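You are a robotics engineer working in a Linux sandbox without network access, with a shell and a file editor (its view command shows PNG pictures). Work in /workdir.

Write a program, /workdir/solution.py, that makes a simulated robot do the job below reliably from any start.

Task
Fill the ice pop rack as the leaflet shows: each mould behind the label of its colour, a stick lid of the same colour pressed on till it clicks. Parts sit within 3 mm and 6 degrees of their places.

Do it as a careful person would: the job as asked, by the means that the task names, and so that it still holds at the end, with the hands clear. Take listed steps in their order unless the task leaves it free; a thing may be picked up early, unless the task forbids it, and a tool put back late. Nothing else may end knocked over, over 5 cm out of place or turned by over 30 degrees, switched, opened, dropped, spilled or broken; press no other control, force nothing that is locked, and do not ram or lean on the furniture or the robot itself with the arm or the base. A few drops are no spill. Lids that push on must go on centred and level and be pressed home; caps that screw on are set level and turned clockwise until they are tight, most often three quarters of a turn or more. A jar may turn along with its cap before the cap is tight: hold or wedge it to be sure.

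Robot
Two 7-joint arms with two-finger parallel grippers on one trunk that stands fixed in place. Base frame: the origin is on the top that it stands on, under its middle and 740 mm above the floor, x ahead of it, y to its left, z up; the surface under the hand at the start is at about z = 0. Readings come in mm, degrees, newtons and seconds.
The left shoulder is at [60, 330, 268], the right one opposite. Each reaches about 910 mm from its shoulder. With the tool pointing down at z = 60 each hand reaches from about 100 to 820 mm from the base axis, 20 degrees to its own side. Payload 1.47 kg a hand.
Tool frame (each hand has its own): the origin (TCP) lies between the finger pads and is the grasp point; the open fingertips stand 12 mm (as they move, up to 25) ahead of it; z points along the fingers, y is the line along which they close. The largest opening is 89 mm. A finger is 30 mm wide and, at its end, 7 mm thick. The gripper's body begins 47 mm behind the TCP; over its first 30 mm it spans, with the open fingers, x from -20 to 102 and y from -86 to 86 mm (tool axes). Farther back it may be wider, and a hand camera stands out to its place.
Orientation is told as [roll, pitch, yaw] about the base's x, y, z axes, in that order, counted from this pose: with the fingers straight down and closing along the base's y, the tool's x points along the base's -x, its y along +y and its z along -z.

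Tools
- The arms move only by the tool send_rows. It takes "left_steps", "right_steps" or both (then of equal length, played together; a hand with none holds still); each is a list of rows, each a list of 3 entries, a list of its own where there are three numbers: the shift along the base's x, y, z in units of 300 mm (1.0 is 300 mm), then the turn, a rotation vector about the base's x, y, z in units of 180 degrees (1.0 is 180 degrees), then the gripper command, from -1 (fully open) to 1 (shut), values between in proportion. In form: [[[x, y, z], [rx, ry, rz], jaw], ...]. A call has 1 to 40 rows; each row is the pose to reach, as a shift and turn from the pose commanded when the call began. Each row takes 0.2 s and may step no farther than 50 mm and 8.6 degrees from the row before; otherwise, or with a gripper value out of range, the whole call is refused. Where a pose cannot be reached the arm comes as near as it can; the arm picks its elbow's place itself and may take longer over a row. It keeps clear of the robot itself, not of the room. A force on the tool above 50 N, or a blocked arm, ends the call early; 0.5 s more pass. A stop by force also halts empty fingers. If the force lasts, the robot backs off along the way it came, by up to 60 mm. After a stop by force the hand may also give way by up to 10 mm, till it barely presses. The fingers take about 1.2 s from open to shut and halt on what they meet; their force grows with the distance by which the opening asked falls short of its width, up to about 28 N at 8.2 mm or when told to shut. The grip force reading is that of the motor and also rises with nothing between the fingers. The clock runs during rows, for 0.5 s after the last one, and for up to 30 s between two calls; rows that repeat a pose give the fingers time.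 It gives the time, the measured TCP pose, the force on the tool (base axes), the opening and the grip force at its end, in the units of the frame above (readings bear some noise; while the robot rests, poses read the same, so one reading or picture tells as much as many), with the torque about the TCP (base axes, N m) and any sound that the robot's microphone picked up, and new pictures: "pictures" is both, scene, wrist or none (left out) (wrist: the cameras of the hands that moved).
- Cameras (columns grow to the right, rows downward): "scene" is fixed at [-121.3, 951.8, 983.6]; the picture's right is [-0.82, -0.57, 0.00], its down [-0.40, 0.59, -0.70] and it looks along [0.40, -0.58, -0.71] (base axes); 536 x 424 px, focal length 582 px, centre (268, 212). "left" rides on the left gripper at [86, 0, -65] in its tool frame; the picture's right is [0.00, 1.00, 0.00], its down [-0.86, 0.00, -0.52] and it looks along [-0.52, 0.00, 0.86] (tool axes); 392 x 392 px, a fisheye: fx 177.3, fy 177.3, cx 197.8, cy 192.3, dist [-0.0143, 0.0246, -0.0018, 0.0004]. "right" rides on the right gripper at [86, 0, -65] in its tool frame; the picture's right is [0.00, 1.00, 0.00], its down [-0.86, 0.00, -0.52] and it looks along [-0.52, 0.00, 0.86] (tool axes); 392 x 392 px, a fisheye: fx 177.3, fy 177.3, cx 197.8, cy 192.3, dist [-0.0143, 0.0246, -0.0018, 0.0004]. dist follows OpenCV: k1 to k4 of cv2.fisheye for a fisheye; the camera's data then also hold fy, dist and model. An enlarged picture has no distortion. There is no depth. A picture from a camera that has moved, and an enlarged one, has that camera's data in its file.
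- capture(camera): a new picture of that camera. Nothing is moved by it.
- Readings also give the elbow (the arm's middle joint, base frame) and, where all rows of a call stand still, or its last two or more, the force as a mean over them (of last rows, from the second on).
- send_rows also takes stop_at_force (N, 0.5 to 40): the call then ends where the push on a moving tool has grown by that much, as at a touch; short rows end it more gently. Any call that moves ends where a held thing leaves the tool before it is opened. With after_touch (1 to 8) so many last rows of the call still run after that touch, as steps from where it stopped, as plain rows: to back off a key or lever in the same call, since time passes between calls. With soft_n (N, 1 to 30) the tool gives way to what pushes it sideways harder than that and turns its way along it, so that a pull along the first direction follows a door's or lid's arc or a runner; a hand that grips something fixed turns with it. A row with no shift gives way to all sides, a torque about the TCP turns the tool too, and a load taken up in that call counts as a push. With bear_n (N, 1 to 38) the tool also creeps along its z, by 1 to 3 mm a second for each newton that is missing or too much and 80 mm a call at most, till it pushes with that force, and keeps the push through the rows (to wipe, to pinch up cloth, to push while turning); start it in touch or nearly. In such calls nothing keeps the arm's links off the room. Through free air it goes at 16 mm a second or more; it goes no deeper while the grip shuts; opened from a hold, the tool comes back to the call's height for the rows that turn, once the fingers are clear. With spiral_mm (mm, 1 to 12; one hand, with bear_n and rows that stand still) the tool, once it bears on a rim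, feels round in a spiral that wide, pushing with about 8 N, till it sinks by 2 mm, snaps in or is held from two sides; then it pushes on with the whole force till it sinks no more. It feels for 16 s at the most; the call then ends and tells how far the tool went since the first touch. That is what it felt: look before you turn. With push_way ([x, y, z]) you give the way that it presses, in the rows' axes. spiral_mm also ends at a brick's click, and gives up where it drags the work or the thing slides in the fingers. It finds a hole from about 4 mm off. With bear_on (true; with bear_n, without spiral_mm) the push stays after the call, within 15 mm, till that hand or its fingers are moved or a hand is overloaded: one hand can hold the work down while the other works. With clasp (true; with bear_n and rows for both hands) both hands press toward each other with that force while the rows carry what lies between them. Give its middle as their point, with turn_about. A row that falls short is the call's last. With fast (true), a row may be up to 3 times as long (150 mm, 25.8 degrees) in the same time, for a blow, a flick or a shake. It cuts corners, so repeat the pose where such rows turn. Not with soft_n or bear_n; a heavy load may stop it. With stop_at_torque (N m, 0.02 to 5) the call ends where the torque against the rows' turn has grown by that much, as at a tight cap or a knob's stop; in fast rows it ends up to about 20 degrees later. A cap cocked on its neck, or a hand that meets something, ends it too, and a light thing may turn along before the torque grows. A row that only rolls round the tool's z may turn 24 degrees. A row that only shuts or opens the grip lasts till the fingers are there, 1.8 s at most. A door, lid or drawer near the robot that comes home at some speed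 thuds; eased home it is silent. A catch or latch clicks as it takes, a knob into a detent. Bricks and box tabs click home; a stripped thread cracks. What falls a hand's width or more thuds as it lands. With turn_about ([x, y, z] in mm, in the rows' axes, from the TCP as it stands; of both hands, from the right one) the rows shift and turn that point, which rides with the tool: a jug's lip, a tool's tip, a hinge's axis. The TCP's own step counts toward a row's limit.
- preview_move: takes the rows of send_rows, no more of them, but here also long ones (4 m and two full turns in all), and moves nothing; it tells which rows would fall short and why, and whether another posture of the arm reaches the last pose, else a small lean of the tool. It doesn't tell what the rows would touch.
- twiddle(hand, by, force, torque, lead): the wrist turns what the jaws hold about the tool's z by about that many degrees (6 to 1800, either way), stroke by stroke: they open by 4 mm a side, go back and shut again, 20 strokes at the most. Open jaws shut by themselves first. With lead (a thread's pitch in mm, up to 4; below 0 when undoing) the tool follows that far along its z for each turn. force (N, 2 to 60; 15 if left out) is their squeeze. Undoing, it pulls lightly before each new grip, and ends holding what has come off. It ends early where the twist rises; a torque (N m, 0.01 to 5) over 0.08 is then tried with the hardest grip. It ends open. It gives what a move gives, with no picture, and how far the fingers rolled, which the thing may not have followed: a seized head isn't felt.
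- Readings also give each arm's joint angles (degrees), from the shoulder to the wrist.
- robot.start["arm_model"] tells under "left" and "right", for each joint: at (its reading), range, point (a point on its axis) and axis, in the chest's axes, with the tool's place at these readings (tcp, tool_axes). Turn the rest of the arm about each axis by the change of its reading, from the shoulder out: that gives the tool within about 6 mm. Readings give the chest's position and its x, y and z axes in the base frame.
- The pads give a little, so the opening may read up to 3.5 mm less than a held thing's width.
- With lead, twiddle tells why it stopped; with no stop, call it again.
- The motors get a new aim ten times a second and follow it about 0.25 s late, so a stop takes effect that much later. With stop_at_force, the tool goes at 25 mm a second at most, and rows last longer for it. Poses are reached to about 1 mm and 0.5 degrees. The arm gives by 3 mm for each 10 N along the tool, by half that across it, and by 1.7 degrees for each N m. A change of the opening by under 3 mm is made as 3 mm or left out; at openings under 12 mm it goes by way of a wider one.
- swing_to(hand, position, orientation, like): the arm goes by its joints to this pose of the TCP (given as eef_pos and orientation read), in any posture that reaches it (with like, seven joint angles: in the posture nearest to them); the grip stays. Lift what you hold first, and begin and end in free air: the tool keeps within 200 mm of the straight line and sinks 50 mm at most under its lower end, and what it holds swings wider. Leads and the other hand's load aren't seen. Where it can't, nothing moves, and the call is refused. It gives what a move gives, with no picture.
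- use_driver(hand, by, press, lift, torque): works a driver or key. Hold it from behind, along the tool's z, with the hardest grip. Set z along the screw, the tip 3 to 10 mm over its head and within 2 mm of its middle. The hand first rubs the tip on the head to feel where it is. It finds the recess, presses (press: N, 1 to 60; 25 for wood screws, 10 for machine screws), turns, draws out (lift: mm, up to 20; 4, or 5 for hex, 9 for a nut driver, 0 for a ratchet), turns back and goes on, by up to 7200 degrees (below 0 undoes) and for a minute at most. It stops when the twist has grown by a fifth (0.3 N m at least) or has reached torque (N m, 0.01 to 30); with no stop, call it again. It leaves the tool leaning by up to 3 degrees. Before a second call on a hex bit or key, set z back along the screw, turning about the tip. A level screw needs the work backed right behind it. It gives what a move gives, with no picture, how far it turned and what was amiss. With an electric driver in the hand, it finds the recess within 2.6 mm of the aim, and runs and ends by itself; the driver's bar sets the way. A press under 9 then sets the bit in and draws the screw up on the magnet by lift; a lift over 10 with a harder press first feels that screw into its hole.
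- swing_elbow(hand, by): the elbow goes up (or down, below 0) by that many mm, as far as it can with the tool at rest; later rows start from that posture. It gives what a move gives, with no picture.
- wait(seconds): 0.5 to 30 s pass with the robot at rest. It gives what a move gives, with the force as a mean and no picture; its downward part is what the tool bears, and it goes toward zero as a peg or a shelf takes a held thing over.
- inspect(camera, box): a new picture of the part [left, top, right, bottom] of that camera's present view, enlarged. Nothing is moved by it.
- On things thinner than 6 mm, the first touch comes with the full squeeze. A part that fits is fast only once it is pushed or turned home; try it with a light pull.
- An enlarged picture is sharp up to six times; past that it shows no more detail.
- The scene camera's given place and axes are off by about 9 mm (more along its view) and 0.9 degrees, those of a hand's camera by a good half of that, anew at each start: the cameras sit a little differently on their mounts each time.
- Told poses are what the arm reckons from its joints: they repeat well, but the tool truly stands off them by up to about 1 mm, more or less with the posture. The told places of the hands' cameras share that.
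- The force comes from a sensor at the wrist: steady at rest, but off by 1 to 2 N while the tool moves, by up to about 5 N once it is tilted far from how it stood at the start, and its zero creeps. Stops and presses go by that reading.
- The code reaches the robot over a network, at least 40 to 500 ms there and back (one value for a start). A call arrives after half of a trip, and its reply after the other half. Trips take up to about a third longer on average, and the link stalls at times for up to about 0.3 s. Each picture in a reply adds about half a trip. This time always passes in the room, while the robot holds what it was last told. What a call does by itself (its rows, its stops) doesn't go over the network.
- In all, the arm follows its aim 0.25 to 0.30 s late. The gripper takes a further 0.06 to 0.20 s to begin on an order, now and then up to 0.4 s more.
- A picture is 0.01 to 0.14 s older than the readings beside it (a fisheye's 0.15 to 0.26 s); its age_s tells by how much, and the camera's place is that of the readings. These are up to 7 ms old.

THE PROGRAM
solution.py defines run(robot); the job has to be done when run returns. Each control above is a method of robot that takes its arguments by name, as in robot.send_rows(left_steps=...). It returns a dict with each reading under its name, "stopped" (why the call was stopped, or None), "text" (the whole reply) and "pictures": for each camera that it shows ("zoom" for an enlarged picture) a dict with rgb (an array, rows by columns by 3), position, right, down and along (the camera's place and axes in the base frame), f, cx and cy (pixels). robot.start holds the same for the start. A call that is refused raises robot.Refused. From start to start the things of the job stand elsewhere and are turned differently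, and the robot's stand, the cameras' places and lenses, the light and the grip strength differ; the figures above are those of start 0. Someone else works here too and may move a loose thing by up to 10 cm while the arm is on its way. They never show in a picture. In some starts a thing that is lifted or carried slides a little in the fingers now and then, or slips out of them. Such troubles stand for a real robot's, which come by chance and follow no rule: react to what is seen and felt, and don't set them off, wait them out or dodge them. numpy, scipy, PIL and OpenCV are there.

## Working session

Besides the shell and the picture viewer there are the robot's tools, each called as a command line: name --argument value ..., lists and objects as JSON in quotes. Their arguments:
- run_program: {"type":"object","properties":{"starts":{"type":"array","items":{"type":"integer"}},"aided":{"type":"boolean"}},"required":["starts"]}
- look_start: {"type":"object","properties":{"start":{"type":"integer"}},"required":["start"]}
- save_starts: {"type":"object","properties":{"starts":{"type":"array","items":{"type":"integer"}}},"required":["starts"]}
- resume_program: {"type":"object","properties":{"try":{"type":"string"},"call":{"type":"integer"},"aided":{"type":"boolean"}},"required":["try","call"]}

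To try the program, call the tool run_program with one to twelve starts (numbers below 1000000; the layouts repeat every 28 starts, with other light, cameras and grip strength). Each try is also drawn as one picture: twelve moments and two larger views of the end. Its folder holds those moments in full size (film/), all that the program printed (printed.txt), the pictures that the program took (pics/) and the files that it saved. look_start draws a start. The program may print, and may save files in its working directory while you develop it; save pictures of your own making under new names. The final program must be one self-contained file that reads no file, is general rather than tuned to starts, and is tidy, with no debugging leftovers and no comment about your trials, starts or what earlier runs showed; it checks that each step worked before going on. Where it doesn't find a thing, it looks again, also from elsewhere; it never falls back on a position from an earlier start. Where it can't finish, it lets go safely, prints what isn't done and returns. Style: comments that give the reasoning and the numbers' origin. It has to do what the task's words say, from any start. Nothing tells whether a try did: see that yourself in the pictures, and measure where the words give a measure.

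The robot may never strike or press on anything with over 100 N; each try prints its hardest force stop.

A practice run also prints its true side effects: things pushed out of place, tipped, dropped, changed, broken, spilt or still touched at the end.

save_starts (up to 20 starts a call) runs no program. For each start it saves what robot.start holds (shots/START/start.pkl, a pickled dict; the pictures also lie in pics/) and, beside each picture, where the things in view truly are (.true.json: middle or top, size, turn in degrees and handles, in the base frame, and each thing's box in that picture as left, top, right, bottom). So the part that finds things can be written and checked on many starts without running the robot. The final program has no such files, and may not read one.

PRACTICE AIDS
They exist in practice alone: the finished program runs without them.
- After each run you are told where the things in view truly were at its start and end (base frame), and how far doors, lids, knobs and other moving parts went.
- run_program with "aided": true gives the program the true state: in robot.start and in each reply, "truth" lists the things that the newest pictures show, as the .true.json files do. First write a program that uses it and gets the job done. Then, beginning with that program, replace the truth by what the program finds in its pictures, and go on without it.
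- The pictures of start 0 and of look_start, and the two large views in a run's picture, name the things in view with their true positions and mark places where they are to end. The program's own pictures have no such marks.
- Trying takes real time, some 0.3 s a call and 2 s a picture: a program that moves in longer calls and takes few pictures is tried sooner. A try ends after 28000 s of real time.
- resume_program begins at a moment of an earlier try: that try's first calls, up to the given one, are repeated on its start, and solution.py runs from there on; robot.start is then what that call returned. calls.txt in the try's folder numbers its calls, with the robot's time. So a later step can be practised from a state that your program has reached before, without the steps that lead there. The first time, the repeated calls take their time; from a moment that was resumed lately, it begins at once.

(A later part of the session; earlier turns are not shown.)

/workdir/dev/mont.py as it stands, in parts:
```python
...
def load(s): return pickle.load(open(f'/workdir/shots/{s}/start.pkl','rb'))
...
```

View /workdir/dev/m0.png

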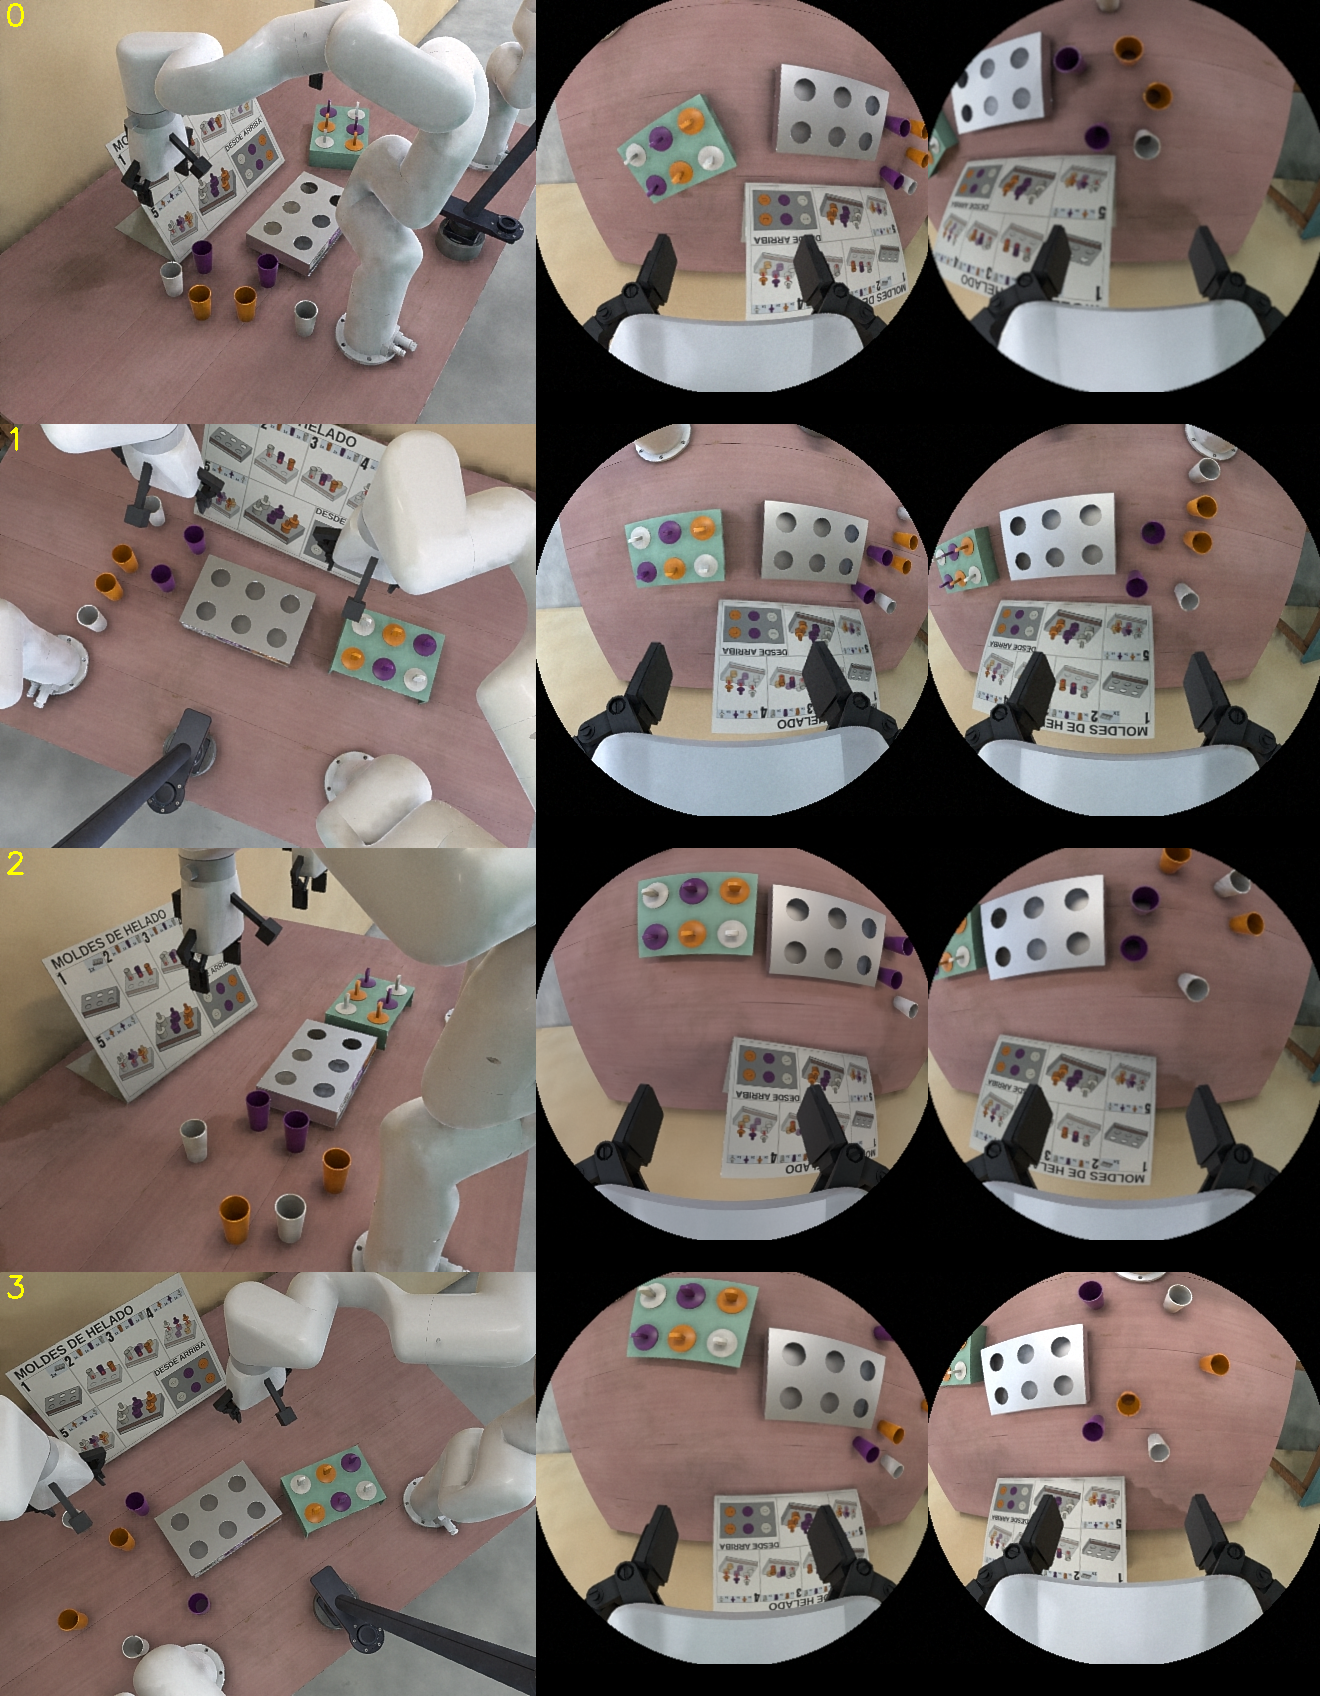

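View /workdir/dev/m12.png

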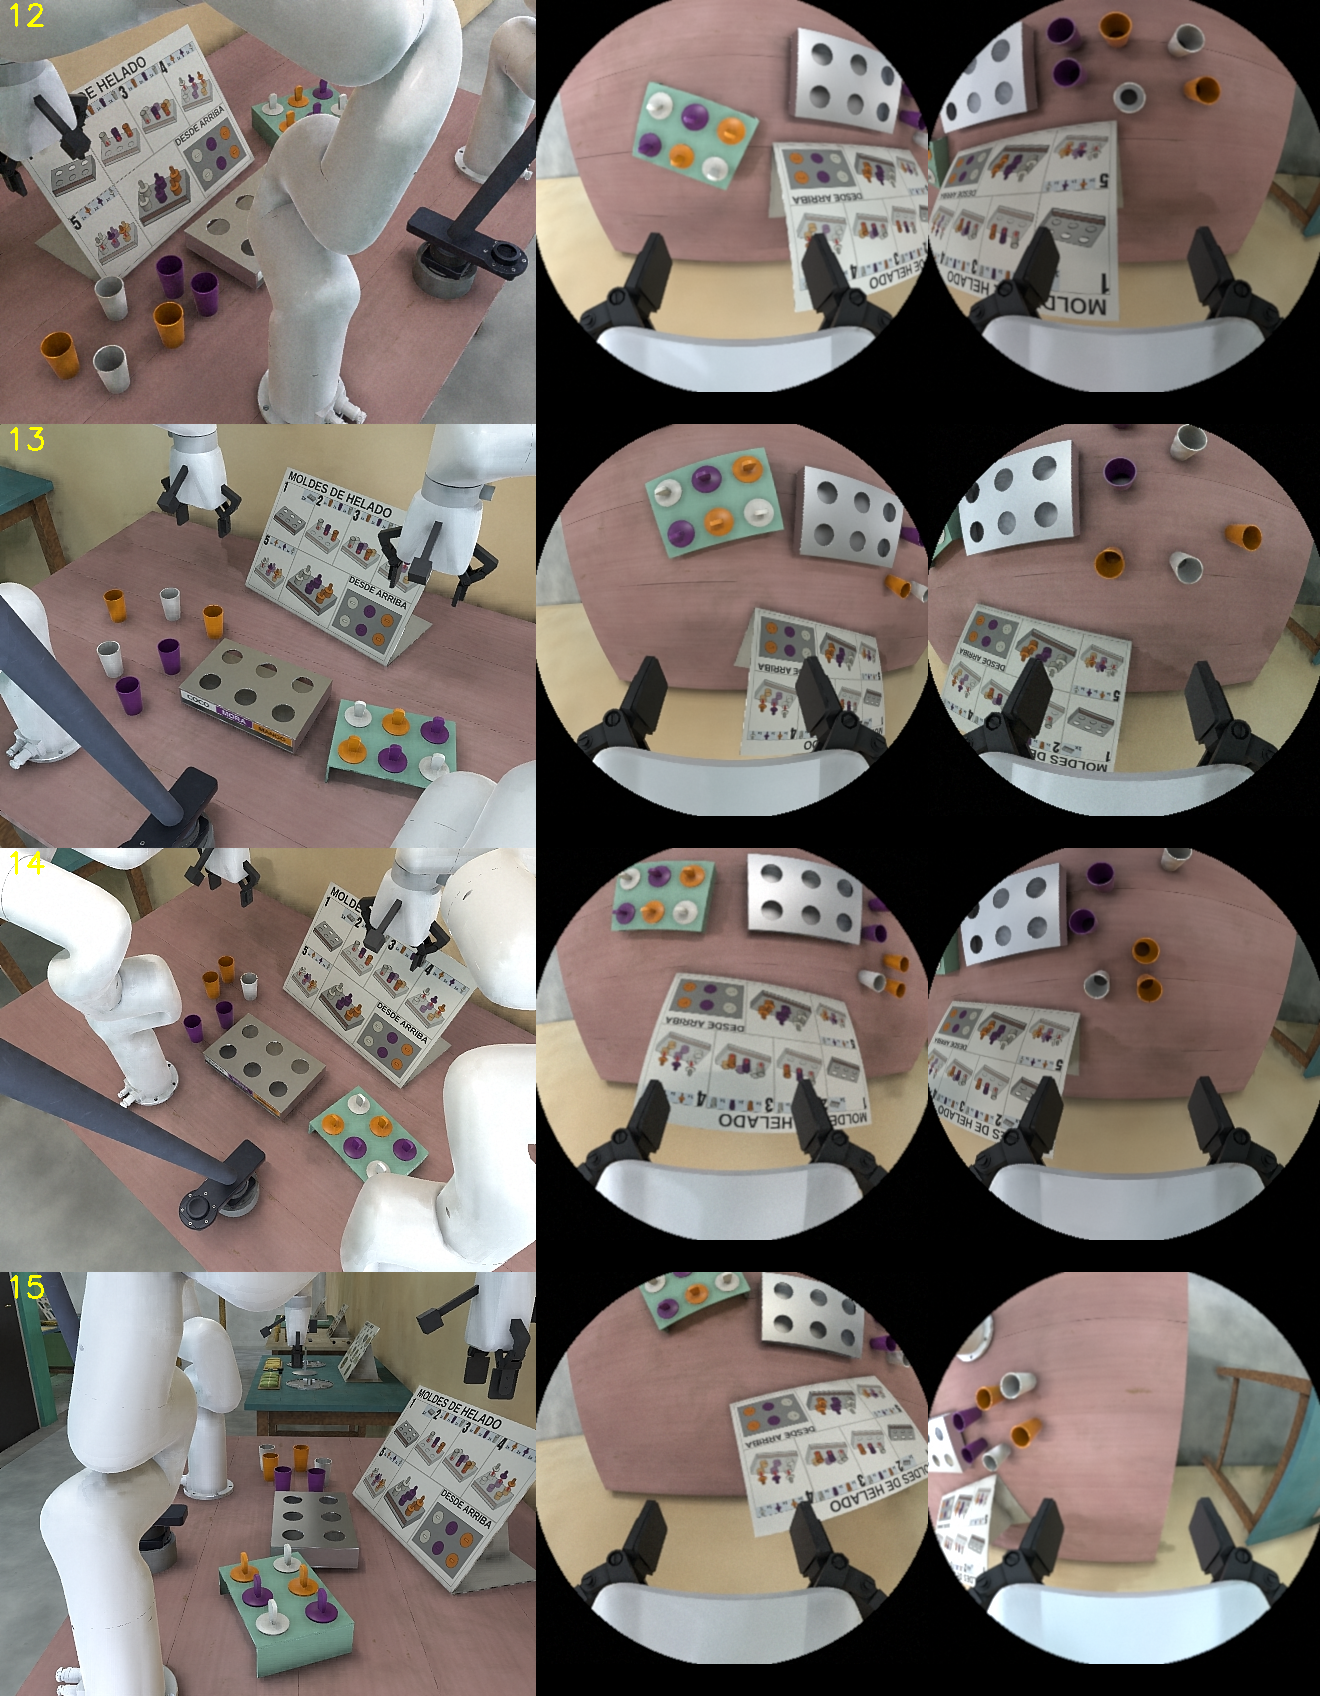

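```bash
cd /workdir; cat > solution.py <<'E'
import numpy as np
from PIL import Image
def run(robot):
    r=robot.inspect(camera='scene',box=[30,40,280,260])
    r=robot.inspect(camera='scene',box=[40,50,170,170])
    r=robot.inspect(camera='scene',box=[130,50,270,170])
    r=robot.inspect(camera='scene',box=[70,140,200,260])
    r=robot.inspect(camera='scene',box=[310,110,430,220])
    r=robot.inspect(camera='scene',box=[250,160,390,290])
    print(r['text']); print({k:v for k,v in r['pictures']['zoom'].items() if k!='rgb'}, r['pictures']['zoom']['rgb'].shape)
    r=robot.inspect(camera='right',box=[180,180,360,350])
    print(r['text']); print({k:v for k,v in r['pictures']['zoom'].items() if k!='rgb'}, r['pictures']['zoom']['rgb'].shape)
    r=robot.inspect(camera='right',box=[90,10,240,130])
    r=robot.inspect(camera='left',box=[40,180,240,350])
    print([a for a in dir(robot) if not a.startswith('_')])
E
```

```text
(no output)
```

run_program --starts '[2]'

```text
start 2: the program ran to its end; ended at 5 s after 9 calls; force stops 0; side effects: none; picture: runs/003_start2/film.png
truly, at the start (base frame, mm): white ice pop mould middle [424.0, 280.0, 34.0], turned -107.0 degrees; white ice pop mould middle [217.0, 347.0, 34.0], turned -6.0 degrees; purple ice pop mould middle [279.0, 187.0, 34.0], turned -86.0 degrees; purple ice pop mould middle [361.0, 170.0, 34.0], turned -112.0 degrees; orange ice pop mould middle [189.0, 236.0, 34.0], turned -54.0 degrees; orange ice pop mould middle [287.0, 384.0, 34.0], turned -120.0 degrees; white stick lid middle [243.0, -313.0, 51.0], turned -93.0 degrees; white stick lid middle [324.0, -187.0, 51.0], turned -93.0 degrees; purple stick lid middle [318.0, -317.0, 51.0], turned -93.0 degrees; purple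 stick lid middle [246.0, -248.0, 51.0], turned -93.0 degrees; orange stick lid middle [249.0, -183.0, 51.0], turned -93.0 degrees; orange stick lid middle [321.0, -252.0, 51.0], turned -93.0 degrees; stick drainer middle [283.0, -250.0, 27.0], turned -93.0 degrees; ice pop rack middle [310.0, 0.0, 25.0], turned -90.0 degrees; leaflet middle [673.0, 8.0, 133.0], turned -100.0 degrees
truly, at the end (base frame, mm): white ice pop mould middle [424.0, 280.0, 34.0], turned -107.0 degrees; white ice pop mould middle [217.0, 347.0, 34.0], turned -6.0 degrees; purple ice pop mould middle [279.0, 187.0, 34.0], turned -86.0 degrees; purple ice pop mould middle [361.0, 170.0, 34.0], turned -112.0 degrees; orange ice pop mould middle [189.0, 236.0, 34.0], turned -54.0 degrees; orange ice pop mould middle [287.0, 384.0, 34.0], turned -120.0 degrees; white stick lid middle [243.0, -313.0, 51.0], turned -93.0 degrees; white stick lid middle [324.0, -187.0, 51.0], turned -93.0 degrees; purple stick lid middle [318.0, -317.0, 51.0], turned -93.0 degrees; purple stick lid middle [246.0, -248.0, 51.0], turned -93.0 degrees; orange stick lid middle [249.0, -183.0, 51.0], turned -93.0 degrees; orange stick lid middle [321.0, -252.0, 51.0], turned -93.0 degrees; stick drainer middle [283.0, -250.0, 27.0], turned -93.0 degrees; ice pop rack middle [310.0, 0.0, 25.0], turned -90.0 degrees; leaflet middle [673.0, 8.0, 133.0], turned -100.0 degrees
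3.26 times; it has an f, cx and cy of its own
{'position': array([ 57.3, 738.3, 670.8]), 'right': array([-0.8984, -0.4391,  0.    ]), 'down': array([-0.2778,  0.5684, -0.7744]), 'along': array([ 0.3401, -0.6958, -0.6327]), 'f': 1647.7, 'cx': 98.4, 'cy': 169.6, 'age_s': 0.085} (424, 536, 3)
0.97 times; it has an f, cx and cy of its own
{'position': array([ 337.9, -188.6,  364.9]), 'right': array([ 1.0e-04,  1.0e+00, -1.2e-03]), 'down': array([8.569e-01, 5.000e-04, 5.155e-01]), 'along': array([ 0.5155, -0.001 , -0.8569]), 'f': 171.7, 'cx': 23.6, 'cy': 23.6, 'age_s': 0.197} (392, 392, 3)
['Refused', 'start']
```

```bash
cd /workdir; ls runs/003_start2 runs/003_start2/pics; cat runs/003_start2/calls.txt; cat runs/003_start2/printed.txt | cut -c1-400; python3 - <<'E'
from PIL import Image
import glob
fs=sorted(glob.glob('runs/003_start2/pics/*zoom*.png'))
print(fs)
W=Image.new('RGB',(536*3,424*3))
for i,f in enumerate(fs): W.paste(Image.open(f),(536*(i%3),424*(i//3)))
W.save('dev/v.png')
E
```

```text
runs/003_start2:
calls.txt
film
film.png
pics
printed.txt
solution.py

runs/003_start2/pics:
000_left.json
000_left.png
000_right.json
000_right.png
000_scene.json
000_scene.png
001_zoom.json
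001_zoom.png
002_zoom.json
002_zoom.png
003_zoom.json
003_zoom.png
004_zoom.json
004_zoom.png
005_zoom.json
005_zoom.png
006_zoom.json
006_zoom.png
007_zoom.json
007_zoom.png
008_zoom.json
008_zoom.png
009_zoom.json
009_zoom.png
1 0.2 s inspect
2 0.8 s inspect
3 1.4 s inspect
4 1.9 s inspect
5 2.5 s inspect
6 3.0 s inspect
7 3.5 s inspect
8 4.1 s inspect
9 4.7 s inspect
3.26 times; it has an f, cx and cy of its own
{'position': array([ 57.3, 738.3, 670.8]), 'right': array([-0.8984, -0.4391,  0.    ]), 'down': array([-0.2778,  0.5684, -0.7744]), 'along': array([ 0.3401, -0.6958, -0.6327]), 'f': 1647.7, 'cx': 98.4, 'cy': 169.6, 'age_s': 0.085} (424, 536, 3)
0.97 times; it has an f, cx and cy of its own
{'position': array([ 337.9, -188.6,  364.9]), 'right': array([ 1.0e-04,  1.0e+00, -1.2e-03]), 'down': array([8.569e-01, 5.000e-04, 5.155e-01]), 'along': array([ 0.5155, -0.001 , -0.8569]), 'f': 171.7, 'cx': 23.6, 'cy': 23.6, 'age_s': 0.197} (392, 392, 3)
['Refused', 'start']
['runs/003_start2/pics/001_zoom.png', 'runs/003_start2/pics/002_zoom.png', 'runs/003_start2/pics/003_zoom.png', 'runs/003_start2/pics/004_zoom.png', 'runs/003_start2/pics/005_zoom.png', 'runs/003_start2/pics/006_zoom.png', 'runs/003_start2/pics/007_zoom.png', 'runs/003_start2/pics/008_zoom.png', 'runs/003_start2/pics/009_zoom.png']
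```

View /workdir/dev/v.png

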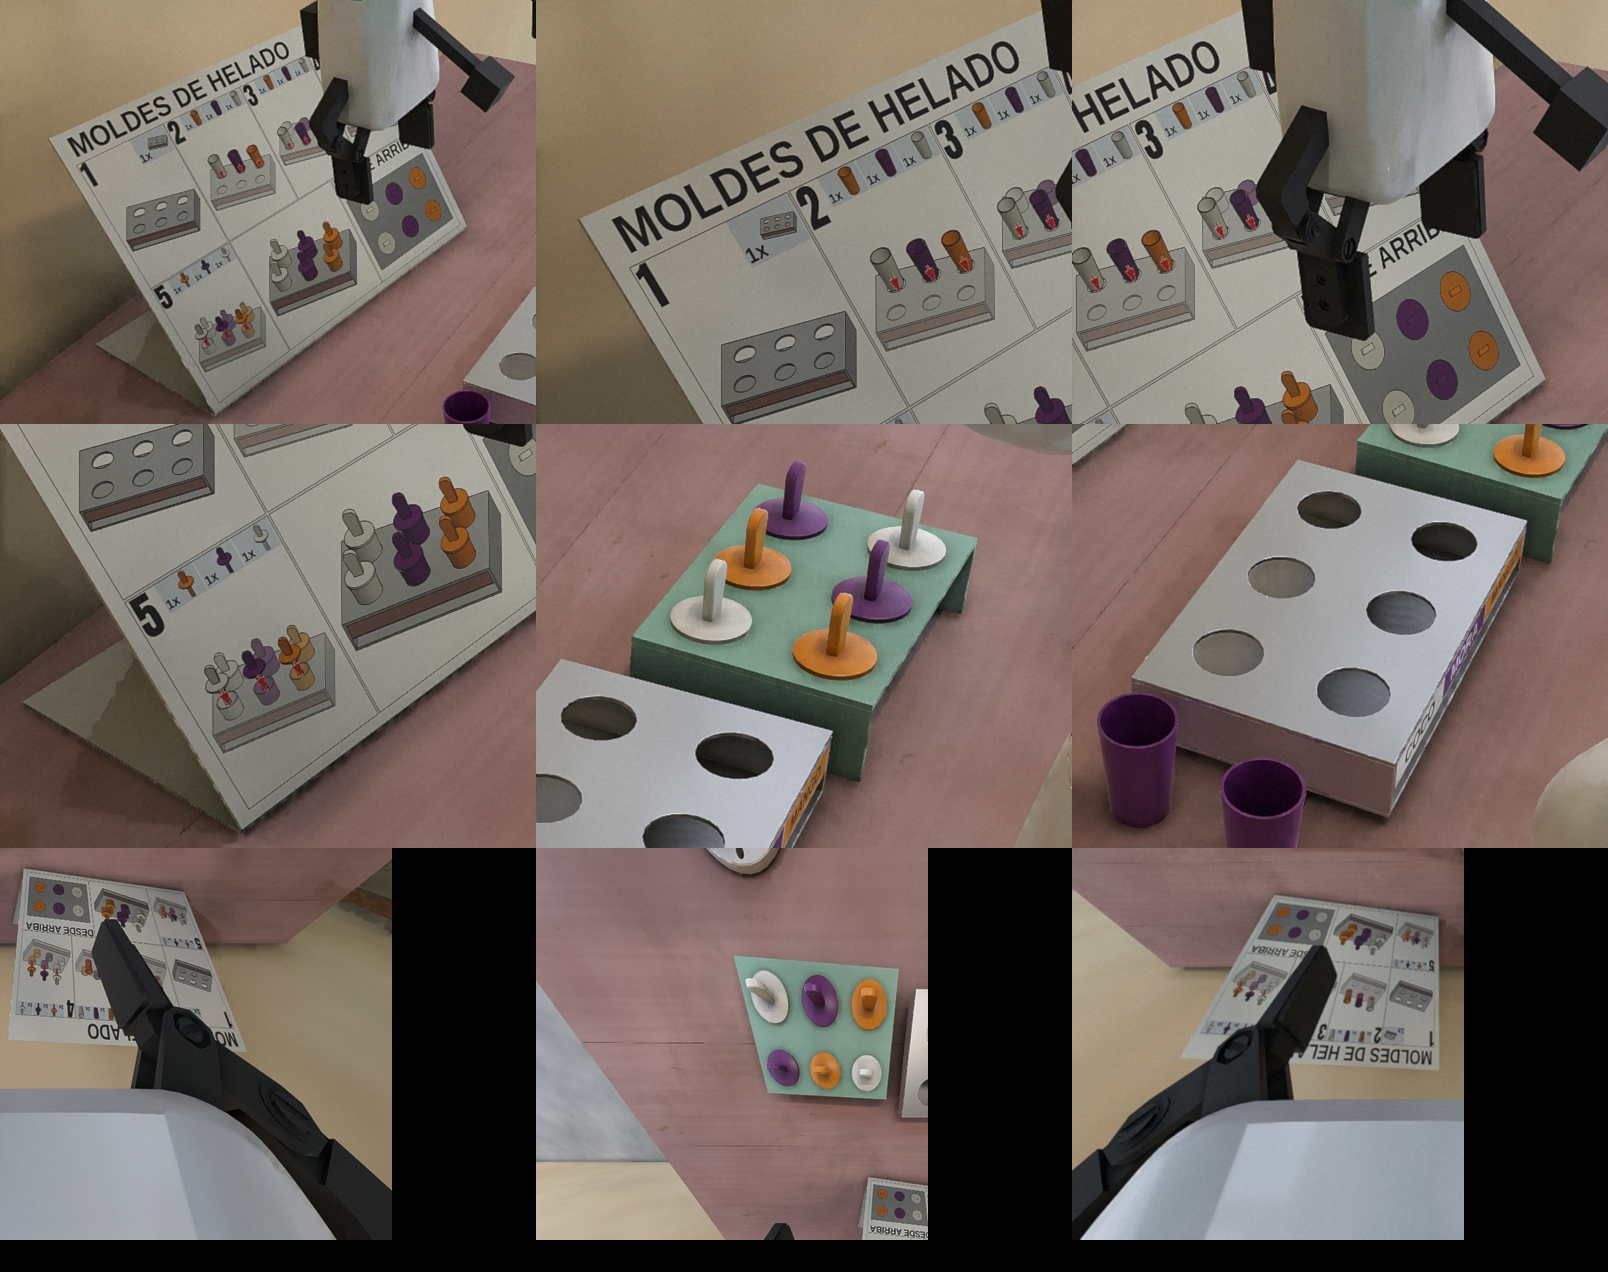

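View /workdir/runs/003_start2/film.png

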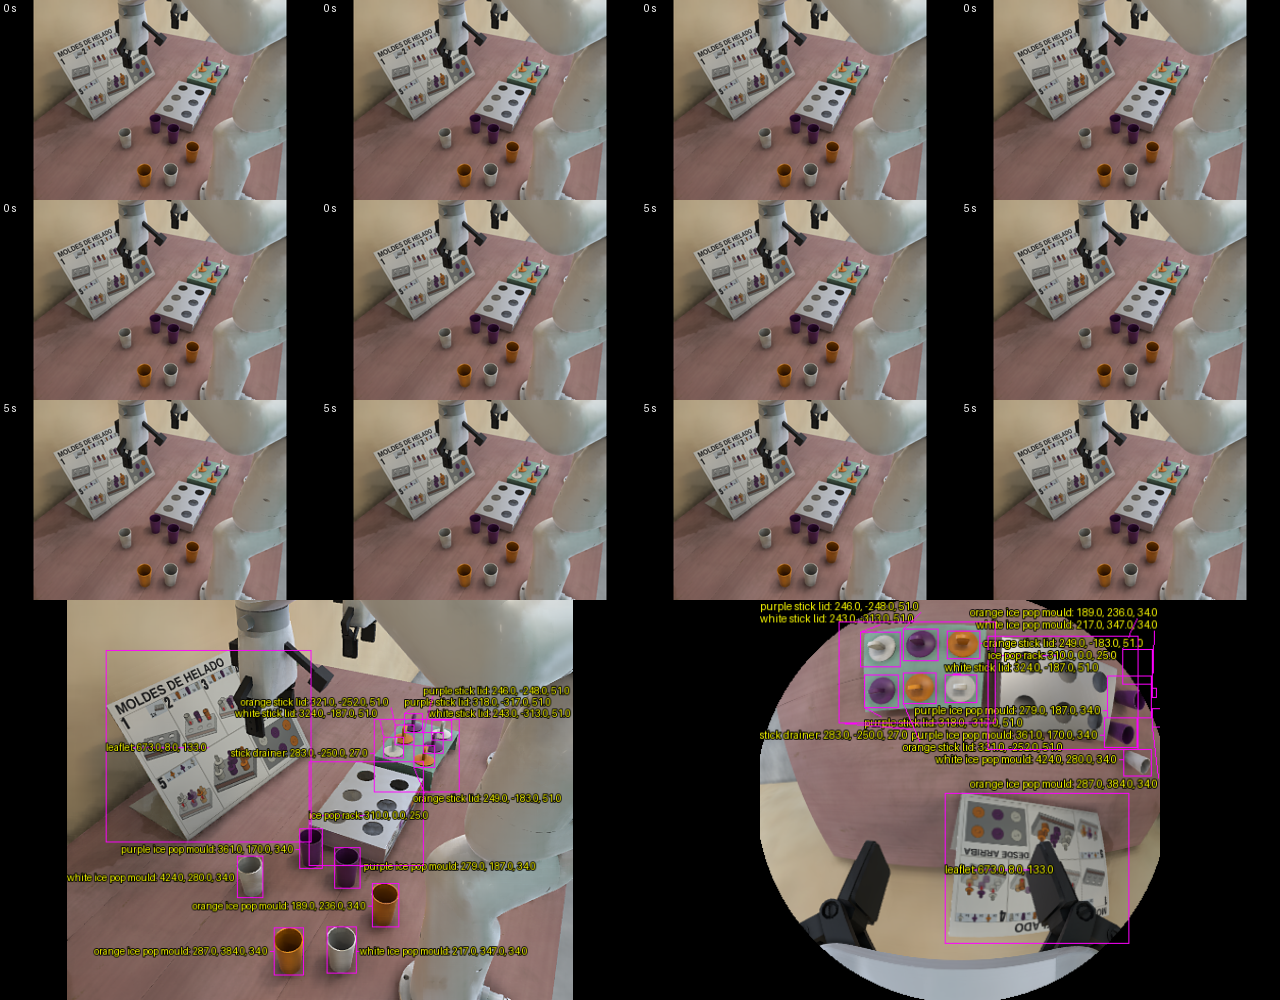

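```bash
cd /workdir; python3 - <<'E'
import pickle,numpy as np
for s in range(28):
    d=pickle.load(open(f'/workdir/shots/{s}/start.pkl','rb'))
    p=d['pictures']
    print(s,d['left_eef_pos'],d['left_orientation'][2],d['left_joint angles'],'|',d['right_eef_pos'],d['right_orientation'][2],d['right_joint angles'])
for s in range(8):
    d=pickle.load(open(f'/workdir/shots/{s}/start.pkl','rb'))
    p=d['pictures']
    for h in ['left','right']:
        print(s,h,np.round(p[h]['position']-np.array(d[h+'_eef_pos']),1),p[h]['along'],p[h]['f'],p[h]['fy'],p[h]['cx'],p[h]['cy'],p[h]['dist'],d['arm_model'][h]['range'][6],d['arm_model'][h]['point'][0])
E
```

```text
0 [457.0, 422.5, 275.7] 0.0 [-55.9, -17.5, 38.0, 122.9, 11.2, 71.4, 157.3] | [388.7, -46.7, 283.1] 0.1 [35.5, -8.6, 4.9, 117.1, 0.8, 71.4, -140.0]
1 [366.9, 136.5, 324.3] 0.0 [61.3, -25.0, -23.3, 123.1, -9.7, 80.2, -138.3] | [348.2, -178.7, 328.7] 0.0 [60.9, -33.7, -24.4, 127.8, -13.4, 83.7, -138.3]
2 [437.2, 151.7, 295.6] 0.1 [40.1, -12.3, -13.3, 118.4, -2.9, 73.5, -152.1] | [422.9, -187.6, 300.2] 0.1 [81.2, -28.7, -48.4, 121.8, -21.5, 79.0, -139.2]
3 [409.1, 297.1, 320.4] 0.0 [78.8, -47.9, -49.1, 123.3, -34.2, 92.2, -140.4] | [385.5, -68.2, 287.3] 0.0 [37.3, -11.7, 1.4, 119.5, 0.2, 72.2, -141.4]
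4 [413.6, 297.1, 258.1] 0.0 [68.1, -40.2, -49.9, 132.9, -30.4, 77.5, -146.8] | [379.4, -96.6, 362.9] 0.0 [46.5, -15.8, -8.6, 111.0, -2.4, 84.7, -141.6]
5 [389.0, 47.4, 295.7] 0.0 [40.3, -8.8, 0.4, 115.3, 0.0, 73.4, -139.3] | [449.6, -339.1, 289.0] 0.0 [65.9, -33.4, -53.6, 123.0, -26.8, 79.6, -157.4]
6 [387.2, 57.0, 315.8] -0.1 [35.7, -10.5, 3.7, 113.8, 0.8, 76.5, -140.9] | [384.9, -257.5, 324.0] 0.0 [73.1, -43.2, -41.6, 126.3, -27.2, 88.9, -139.2]
7 [432.7, 163.7, 289.6] 0.1 [39.6, -14.0, -13.9, 120.9, -3.5, 72.7, -152.9] | [323.8, -219.4, 366.0] 0.1 [59.5, -41.4, -23.0, 125.9, -15.0, 93.0, -139.1]
8 [462.5, -3.1, 343.8] 0.0 [25.3, 9.3, 16.1, 87.0, -2.6, 84.1, -138.6] | [382.2, -355.5, 306.7] 0.0 [-53.9, -40.3, 35.8, 131.1, 22.4, 83.8, 152.4]
9 [418.1, 199.3, 267.7] 0.0 [83.9, -33.4, -52.1, 127.7, -26.7, 75.9, -136.2] | [447.6, -118.3, 277.3] 0.0 [36.9, -6.9, -7.8, 116.3, -1.0, 70.6, -150.5]
10 [378.7, 99.6, 313.0] 0.0 [49.3, -17.0, -11.5, 120.0, -3.5, 76.7, -141.0] | [384.5, -258.0, 329.7] 0.0 [73.1, -43.0, -41.2, 125.4, -26.8, 89.7, -139.4]
11 [366.2, 136.6, 345.0] 0.0 [61.3, -24.8, -22.7, 119.6, -9.3, 83.5, -138.5] | [343.0, -189.5, 362.4] 0.0 [63.6, -35.6, -25.3, 122.9, -14.4, 90.0, -137.5]
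12 [463.0, 384.9, 262.0] 0.1 [-55.8, -18.7, 42.8, 124.9, 13.5, 69.6, 160.8] | [446.4, -121.6, 288.6] 0.0 [45.9, -8.1, -16.4, 115.4, -2.4, 72.2, -149.7]
13 [452.8, 249.3, 262.6] 0.1 [77.8, -28.6, -56.0, 125.0, -24.5, 73.4, -147.3] | [422.1, -189.6, 286.4] 0.0 [81.0, -29.1, -49.1, 124.1, -22.1, 77.0, -139.0]
14 [427.9, 386.1, 297.9] 0.0 [-56.5, -27.9, 38.8, 125.4, 17.6, 77.6, 155.0] | [462.1, -2.5, 326.6] 0.1 [28.1, 8.1, 12.2, 91.2, -1.7, 81.0, -139.8]
15 [279.9, 664.5, 268.7] 0.1 [-36.5, -15.5, -18.2, 125.4, -5.1, 69.4, 127.8] | [539.5, -83.2, 361.3] 0.0 [-11.5, 18.4, 49.1, 78.2, -13.8, 89.6, -143.8]
16 [424.8, 183.2, 288.2] 0.3 [38.7, -17.0, -14.8, 123.8, -4.5, 72.8, -153.8] | [344.6, -186.1, 347.4] 0.0 [61.1, -34.8, -24.2, 125.3, -13.5, 87.2, -138.4]
17 [386.0, 350.5, 300.0] 0.1 [-52.5, -39.4, 36.1, 131.9, 22.3, 82.3, 153.9] | [461.8, -30.5, 355.6] 0.0 [24.1, 5.0, 13.4, 90.2, -1.2, 85.0, -142.5]
18 [413.1, 208.1, 310.8] 0.1 [83.8, -35.8, -49.0, 122.2, -26.4, 83.8, -136.0] | [376.2, -108.5, 293.8] 0.0 [57.5, -19.2, -19.4, 124.2, -6.5, 74.0, -139.1]
19 [434.9, 158.0, 294.3] 0.0 [39.9, -13.3, -13.7, 119.5, -3.2, 73.4, -152.6] | [333.6, -204.9, 357.5] 0.1 [63.2, -39.5, -25.4, 125.7, -15.7, 90.7, -137.3]
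20 [380.8, 90.2, 356.6] 0.0 [37.6, -14.9, -0.7, 111.3, -0.2, 83.6, -143.0] | [422.5, -188.1, 296.2] 0.1 [81.1, -28.8, -48.6, 122.5, -21.7, 78.4, -139.2]
21 [437.0, 152.8, 297.3] 0.0 [40.0, -12.5, -13.4, 118.3, -3.0, 73.8, -152.2] | [398.7, -235.1, 272.3] 0.1 [75.8, -39.4, -46.9, 131.7, -28.2, 79.1, -138.0]
22 [319.5, 29.4, 365.8] 0.1 [41.6, -15.5, 6.5, 110.3, 1.7, 85.1, -132.3] | [458.9, -333.9, 287.4] -0.1 [67.2, -30.8, -55.0, 121.8, -25.5, 78.3, -158.0]
23 [428.3, 175.4, 307.3] 0.0 [39.5, -16.0, -14.6, 119.8, -4.1, 75.8, -153.5] | [409.0, -217.3, 328.6] 0.1 [78.3, -34.6, -44.9, 120.7, -23.7, 85.8, -139.2]
24 [401.8, 229.5, 323.0] 0.1 [36.5, -25.0, -16.0, 124.4, -6.8, 79.8, -156.9] | [436.2, -154.9, 290.6] 0.0 [83.1, -20.7, -50.3, 119.1, -16.3, 75.1, -140.9]
25 [422.2, 191.1, 295.0] 0.1 [36.6, -18.2, -13.6, 123.8, -4.4, 73.9, -155.0] | [433.8, -330.1, 294.6] 0.0 [81.3, -50.8, -56.0, 123.1, -40.0, 91.0, -142.8]
26 [437.8, 151.2, 279.1] 0.1 [39.9, -11.8, -13.3, 120.7, -2.8, 70.8, -152.2] | [405.9, -222.0, 299.1] 0.0 [77.9, -36.7, -46.2, 126.2, -25.9, 81.9, -138.1]
27 [343.7, 187.5, 348.8] 0.0 [62.7, -35.6, -25.1, 125.3, -14.4, 87.7, -137.6] | [448.1, -115.6, 258.9] 0.0 [36.6, -6.1, -7.3, 118.6, -0.9, 67.5, -150.4]
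0 left [-86.8  -0.1  65.3] [ 0.5166  0.001  -0.8562] 177.3 177.3 197.8 192.3 [-0.0143  0.0246 -0.0018  0.0004] [-175.0, 175.0] [60.0, 330.0, 0.0]
0 right [-87.4  -1.2  64.5] [ 0.5175  0.0023 -0.8557] 177.3 177.3 197.8 192.3 [-0.0143  0.0246 -0.0018  0.0004] [-175.0, 175.0] [60.0, -330.0, 0.0]
1 left [-86.2   0.5  65.3] [ 0.5162 -0.001  -0.8565] 177.3 177.3 197.8 192.3 [-0.0143  0.0246 -0.0018  0.0004] [-175.0, 175.0] [60.0, 330.0, 0.0]
1 right [-87.6   1.   64.5] [ 0.5163 -0.0011 -0.8565] 177.3 177.3 197.8 192.3 [-0.0143  0.0246 -0.0018  0.0004] [-175.0, 175.0] [60.0, -330.0, 0.0]
2 left [-86.1  -0.4  65.1] [ 5.156e-01 -3.000e-04 -8.569e-01] 177.3 177.3 197.8 192.3 [-0.0143  0.0246 -0.0018  0.0004] [-175.0, 175.0] [60.0, 330.0, 0.0]
2 right [-84.9  -0.9  64.7] [ 5.155e-01 -8.000e-04 -8.569e-01] 177.3 177.3 197.8 192.3 [-0.0143  0.0246 -0.0018  0.0004] [-175.0, 175.0] [60.0, -330.0, 0.0]
3 left [-85.8  -0.7  64.9] [ 5.172e-01  5.000e-04 -8.559e-01] 177.3 177.3 197.8 192.3 [-0.0143  0.0246 -0.0018  0.0004] [-175.0, 175.0] [60.0, 330.0, 0.0]
3 right [-84.9   0.   64.6] [ 0.5178 -0.0014 -0.8555] 177.3 177.3 197.8 192.3 [-0.0143  0.0246 -0.0018  0.0004] [-175.0, 175.0] [60.0, -330.0, 0.0]
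4 left [-86.7  -0.5  65.3] [ 5.171e-01  4.000e-04 -8.560e-01] 177.3 177.3 197.8 192.3 [-0.0143  0.0246 -0.0018  0.0004] [-175.0, 175.0] [60.0, 330.0, 0.0]
4 right [-85.5  -1.3  64.8] [ 0.5181 -0.     -0.8554] 177.3 177.3 197.8 192.3 [-0.0143  0.0246 -0.0018  0.0004] [-175.0, 175.0] [60.0, -330.0, 0.0]
5 left [-87.    0.   65.1] [ 0.517   0.0013 -0.856 ] 177.3 177.3 197.8 192.3 [-0.0143  0.0246 -0.0018  0.0004] [-175.0, 175.0] [60.0, 330.0, 0.0]
5 right [-87.2  -1.1  64.9] [ 0.5163  0.0011 -0.8564] 177.3 177.3 197.8 192.3 [-0.0143  0.0246 -0.0018  0.0004] [-175.0, 175.0] [60.0, -330.0, 0.0]
6 left [-86.7   0.6  64.9] [ 0.5175 -0.0029 -0.8557] 177.3 177.3 197.8 192.3 [-0.0143  0.0246 -0.0018  0.0004] [-175.0, 175.0] [60.0, 330.0, 0.0]
6 right [-87.6  -0.7  64.7] [ 0.5166 -0.0021 -0.8562] 177.3 177.3 197.8 192.3 [-0.0143  0.0246 -0.0018  0.0004] [-175.0, 175.0] [60.0, -330.0, 0.0]
7 left [-85.7   0.   65.1] [ 0.5168  0.     -0.8561] 177.3 177.3 197.8 192.3 [-0.0143  0.0246 -0.0018  0.0004] [-175.0, 175.0] [60.0, 330.0, 0.0]
7 right [-86.4   1.   64.5] [ 0.5171  0.0015 -0.8559] 177.3 177.3 197.8 192.3 [-0.0143  0.0246 -0.0018  0.0004] [-175.0, 175.0] [60.0, -330.0, 0.0]
```

```bash
cd /workdir; cat > dev/base.py <<'E'
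import pickle
import numpy as np
from scipy.spatial.transform import Rotation as Rot
R0=np.diag([-1.,1.,-1.])
def tool_R(yaw,pitch=0,roll=0): return Rot.from_euler('xyz',[roll,pitch,yaw],degrees=True).as_matrix()@R0
LOG=[]
def save(): pickle.dump(LOG,open('log.pkl','wb'))
def brief(r,h):
    return f"t={r['clock']} p={r[h+'_eef_pos']} o={r[h+'_orientation']} F={r[h+'_wrist_force']} T={r[h+'_wrist_torque']} gap={r[h+'_finger_gap']} gf={r[h+'_finger_force']} q={r[h+'_joint angles']} stop={r['stopped']}"
class Arm:
    def __init__(s,robot,h):
        s.robot=robot;s.h=h;s.r=robot.start
        s.p=np.array(s.r[h+'_eef_pos'],float);s.yaw=s.r[h+'_orientation'][2];s.jaw=-1.
        if s.r[h+'_finger_gap']<80: s.jaw=1.
    def go(s,p=None,yaw=None,gap=None,step=30,hold=0,tag='',**kw):
        p=s.p.copy() if p is None else np.array(p,float)
        yaw=s.yaw if yaw is None else yaw
        if gap is not None: s.jaw=float(np.clip(1-2*gap/89,-1,1))
        d=p-s.p;dy=yaw-s.yaw
        n=int(max(1,np.ceil(np.linalg.norm(d)/step),np.ceil(abs(dy)/8)))
        k=0
        while k<n:
            m=min(38,n-k)
            rows=[[list(d*(i+1)/n/300),[0,0,dy*(i+1)/n/180],s.jaw] for i in range(m)]
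            k+=m
            if k==n: rows+=[rows[-1]]*hold
            r=s.robot.send_rows(**{s.h+'_steps':rows},**kw)
        s.r=r;s.p=p;s.yaw=yaw
        if r['stopped'] or kw.get('bear_n') or kw.get('soft_n'): s.p=np.array(r[s.h+'_eef_pos'],float)
        print(tag,s.h,np.round(p,1),yaw,brief(r,s.h))
        extra=[l for l in r['text'].split('\n') if not l.startswith(('left_','right_','clock','chest'))]
        if extra: print('     ',extra)
        LOG.append((tag,s.h,r))
        return r
E
cat dev/base.py > solution.py; cat >> solution.py <<'E'
def run(robot):
    L=Arm(robot,'left');R=Arm(robot,'right')
    LOG.append(('start','',robot.start))
    T={t['name']:t for t in robot.start['truth']}
    print(robot.start['truth'][-3:])
    c=np.array(T['ice pop rack']['centre'])
    def zoom(h,box,tag):
        r=robot.inspect(camera=h,box=box);LOG.append((tag,h,r))
    R.go([300,-300,300],-90)
    L.go([c[0],c[1],250],0,pictures='wrist',tag='cal',hold=2)
    L.go([c[0]-90,c[1],130],0,pictures='wrist',tag='label',hold=2)
    zoom('left',[100,60,300,260],'labelz')
    for yaw,z,dx,dy in [(45,160,0,0),(90,160,0,0),(135,160,0,0),(180,160,0,0),(90,100,0,40),(90,250,0,0)]:
        L.go([c[0]+dx,c[1]+dy,z],yaw,pictures='wrist',tag='cal',hold=2)
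        zoom('left',[100,60,300,260],'calz')
    L.go([279,187,130],90,pictures='wrist',tag='mould',hold=2)
    zoom('left',[140,100,260,220],'mouldz')
    L.go([300,330,250],90,pictures='wrist',tag='moulds',hold=2)
    R.go([283,-250,200],-93,pictures='wrist',tag='lids',hold=2)
    R.go([321,-252,130],-93,pictures='wrist',tag='lid',hold=2,gap=40)
    zoom('right',[140,100,260,220],'lidz')
    R.go([321,-252,82],-93,pictures='wrist',tag='lid',hold=2,gap=40)
    zoom('right',[140,130,260,250],'lidz')
    R.go(gap=0,pictures='wrist',tag='lidgrip')
    R.go([321,-252,180],pictures='both',tag='lidup',hold=2)
    zoom('right',[140,100,260,220],'lidz')
    R.go([330,0,150],-90,pictures='both',tag='lidup',hold=2)
    zoom('scene',[280,90,400,200],'lidscene')
    R.go([321,-252,180],-93,tag='back',hold=2)
    R.go([321,-252,82],-93,tag='back',hold=2,stop_at_force=5)
    R.go(gap=40)
    R.go([321,-252,200])
    save()
E
```

```text
(no output)
```

run_program --starts '[2]' --aided true

```text
start 2: the program ran to its end; ended at 65 s after 33 calls; force stops 0; side effects: none; picture: runs/004_start2/film.png
truly, at the start (base frame, mm): white ice pop mould middle [424.0, 280.0, 34.0], turned -107.0 degrees; white ice pop mould middle [217.0, 347.0, 34.0], turned -6.0 degrees; purple ice pop mould middle [279.0, 187.0, 34.0], turned -86.0 degrees; purple ice pop mould middle [361.0, 170.0, 34.0], turned -112.0 degrees; orange ice pop mould middle [189.0, 236.0, 34.0], turned -54.0 degrees; orange ice pop mould middle [287.0, 384.0, 34.0], turned -120.0 degrees; white stick lid middle [243.0, -313.0, 51.0], turned -93.0 degrees; white stick lid middle [324.0, -187.0, 51.0], turned -93.0 degrees; purple stick lid middle [318.0, -317.0, 51.0], turned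 -93.0 degrees; purple stick lid middle [246.0, -248.0, 51.0], turned -93.0 degrees; orange stick lid middle [249.0, -183.0, 51.0], turned -93.0 degrees; orange stick lid middle [321.0, -252.0, 51.0], turned -93.0 degrees; stick drainer middle [283.0, -250.0, 27.0], turned -93.0 degrees; ice pop rack middle [310.0, 0.0, 25.0], turned -90.0 degrees; leaflet middle [673.0, 8.0, 133.0], turned -100.0 degrees
truly, at the end (base frame, mm): white ice pop mould middle [424.0, 280.0, 34.0], turned -107.0 degrees; white ice pop mould middle [217.0, 347.0, 34.0], turned -6.0 degrees; purple ice pop mould middle [279.0, 187.0, 34.0], turned -86.0 degrees; purple ice pop mould middle [361.0, 170.0, 34.0], turned -112.0 degrees; orange ice pop mould middle [189.0, 236.0, 34.0], turned -54.0 degrees; orange ice pop mould middle [287.0, 384.0, 34.0], turned -120.0 degrees; white stick lid middle [240.0, -313.0, 51.0], turned -93.0 degrees; white stick lid middle [321.0, -187.0, 51.0], turned -93.0 degrees; purple stick lid middle [315.0, -316.0, 51.0], turned -93.0 degrees; purple stick lid middle [243.0, -248.0, 51.0], turned -93.0 degrees; orange stick lid middle [246.0, -183.0, 51.0], turned -93.0 degrees; orange stick lid middle [318.0, -252.0, 51.0], turned -93.0 degrees; stick drainer middle [281.0, -250.0, 27.0], turned -93.0 degrees; ice pop rack middle [310.0, 0.0, 25.0], turned -90.0 degrees; leaflet middle [673.0, 8.0, 133.0], turned -100.0 degrees
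0, -180.0]"]
lid right [ 321. -252.  130.] -93 t=41.0 p=[320.9, -252.3, 129.6] o=[0.0, -0.1, -93.1] F=[0.2, 0.0, 0.2] T=[0.0, 0.03, 0.0] gap=40.2 gf=0.1 q=[42.4, -35.8, -27.6, 162.9, -20.4, 51.5, -54.4] stop=None
      ["right joints allow a turn about the tool's z of: [290.0, -150.0]"]
lid right [ 321. -252.   82.] -93 t=43.5 p=[320.4, -252.7, 81.7] o=[0.1, -0.1, -93.1] F=[0.0, 0.3, 0.2] T=[-0.04, -0.01, 0.0] gap=40.2 gf=0.1 q=[42.7, -26.9, -30.6, 166.6, -21.6, 39.0, -54.9] stop=None
      ["right joints allow a turn about the tool's z of: [290.0, -150.0]"]
lidgrip right [ 321. -252.   82.] -93 t=46.0 p=[320.7, -252.6, 82.8] o=[0.1, 0.0, -93.1] F=[0.2, 0.3, 2.8] T=[0.05, 0.05, -0.02] gap=6.6 gf=27.8 q=[42.7, -27.0, -30.6, 166.5, -21.6, 39.1, -54.9] stop=None
      ["right joints allow a turn about the tool's z of: [290.0, -150.0]"]
lidup right [ 321. -252.  180.] -93 t=48.3 p=[320.7, -252.4, 180.0] o=[0.1, -0.1, -93.1] F=[0.0, 0.0, -0.1] T=[0.0, 0.01, 0.0] gap=6.6 gf=27.8 q=[43.3, -41.8, -25.0, 157.5, -18.6, 62.8, -54.1] stop=None
      ["right joints allow a turn about the tool's z of: [290.0, -170.0]"]
lidup right [330.   0. 150.] -90 t=52.2 p=[329.9, -0.3, 149.9] o=[-0.1, -0.2, -90.3] F=[0.0, 0.1, 0.2] T=[-0.01, 0.0, 0.0] gap=6.6 gf=27.7 q=[61.1, -2.2, -10.3, 133.1, -0.6, 49.3, -38.6] stop=None
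      ["right joints allow a turn about the tool's z of: [210.0, -130.0]"]
back right [ 321. -252.  180.] -93 t=56.1 p=[320.8, -252.2, 180.4] o=[0.1, 0.1, -92.9] F=[0.4, 0.3, -0.1] T=[-0.05, 0.06, -0.01] gap=6.6 gf=28.1 q=[44.0, -42.1, -25.7, 157.5, -19.0, 62.9, -53.9] stop=None
      ["right joints allow a turn about the tool's z of: [290.0, -170.0]"]
back right [ 321. -252.   82.] -93 t=61.3 p=[321.2, -252.4, 82.8] o=[0.1, 0.1, -92.9] F=[0.6, 0.0, 2.6] T=[-0.06, 0.05, 0.01] gap=6.6 gf=28.2 q=[43.7, -27.2, -31.8, 166.5, -22.3, 39.2, -54.7] stop=None
      ["right joints allow a turn about the tool's z of: [290.0, -150.0]"]
 right [ 321. -252.   82.] -93 t=63.0 p=[320.6, -252.9, 82.2] o=[0.0, 0.1, -92.8] F=[-0.2, 0.1, 0.1] T=[-0.01, -0.01, 0.0] gap=39.9 gf=0.2 q=[43.7, -27.2, -31.9, 166.6, -22.4, 39.1, -54.7] stop=None
      ["right joints allow a turn about the tool's z of: [290.0, -150.0]"]
 right [ 321. -252.  200.] -93 t=64.7 p=[320.6, -252.0, 199.8] o=[0.2, 0.1, -92.8] F=[0.0, 0.1, 0.2] T=[-0.01, 0.0, -0.01] gap=39.9 gf=0.0 q=[44.1, -43.6, -24.4, 155.1, -18.1, 66.6, -54.0] stop=None
      ["right joints allow a turn about the tool's z of: [290.0, -170.0]"]
```

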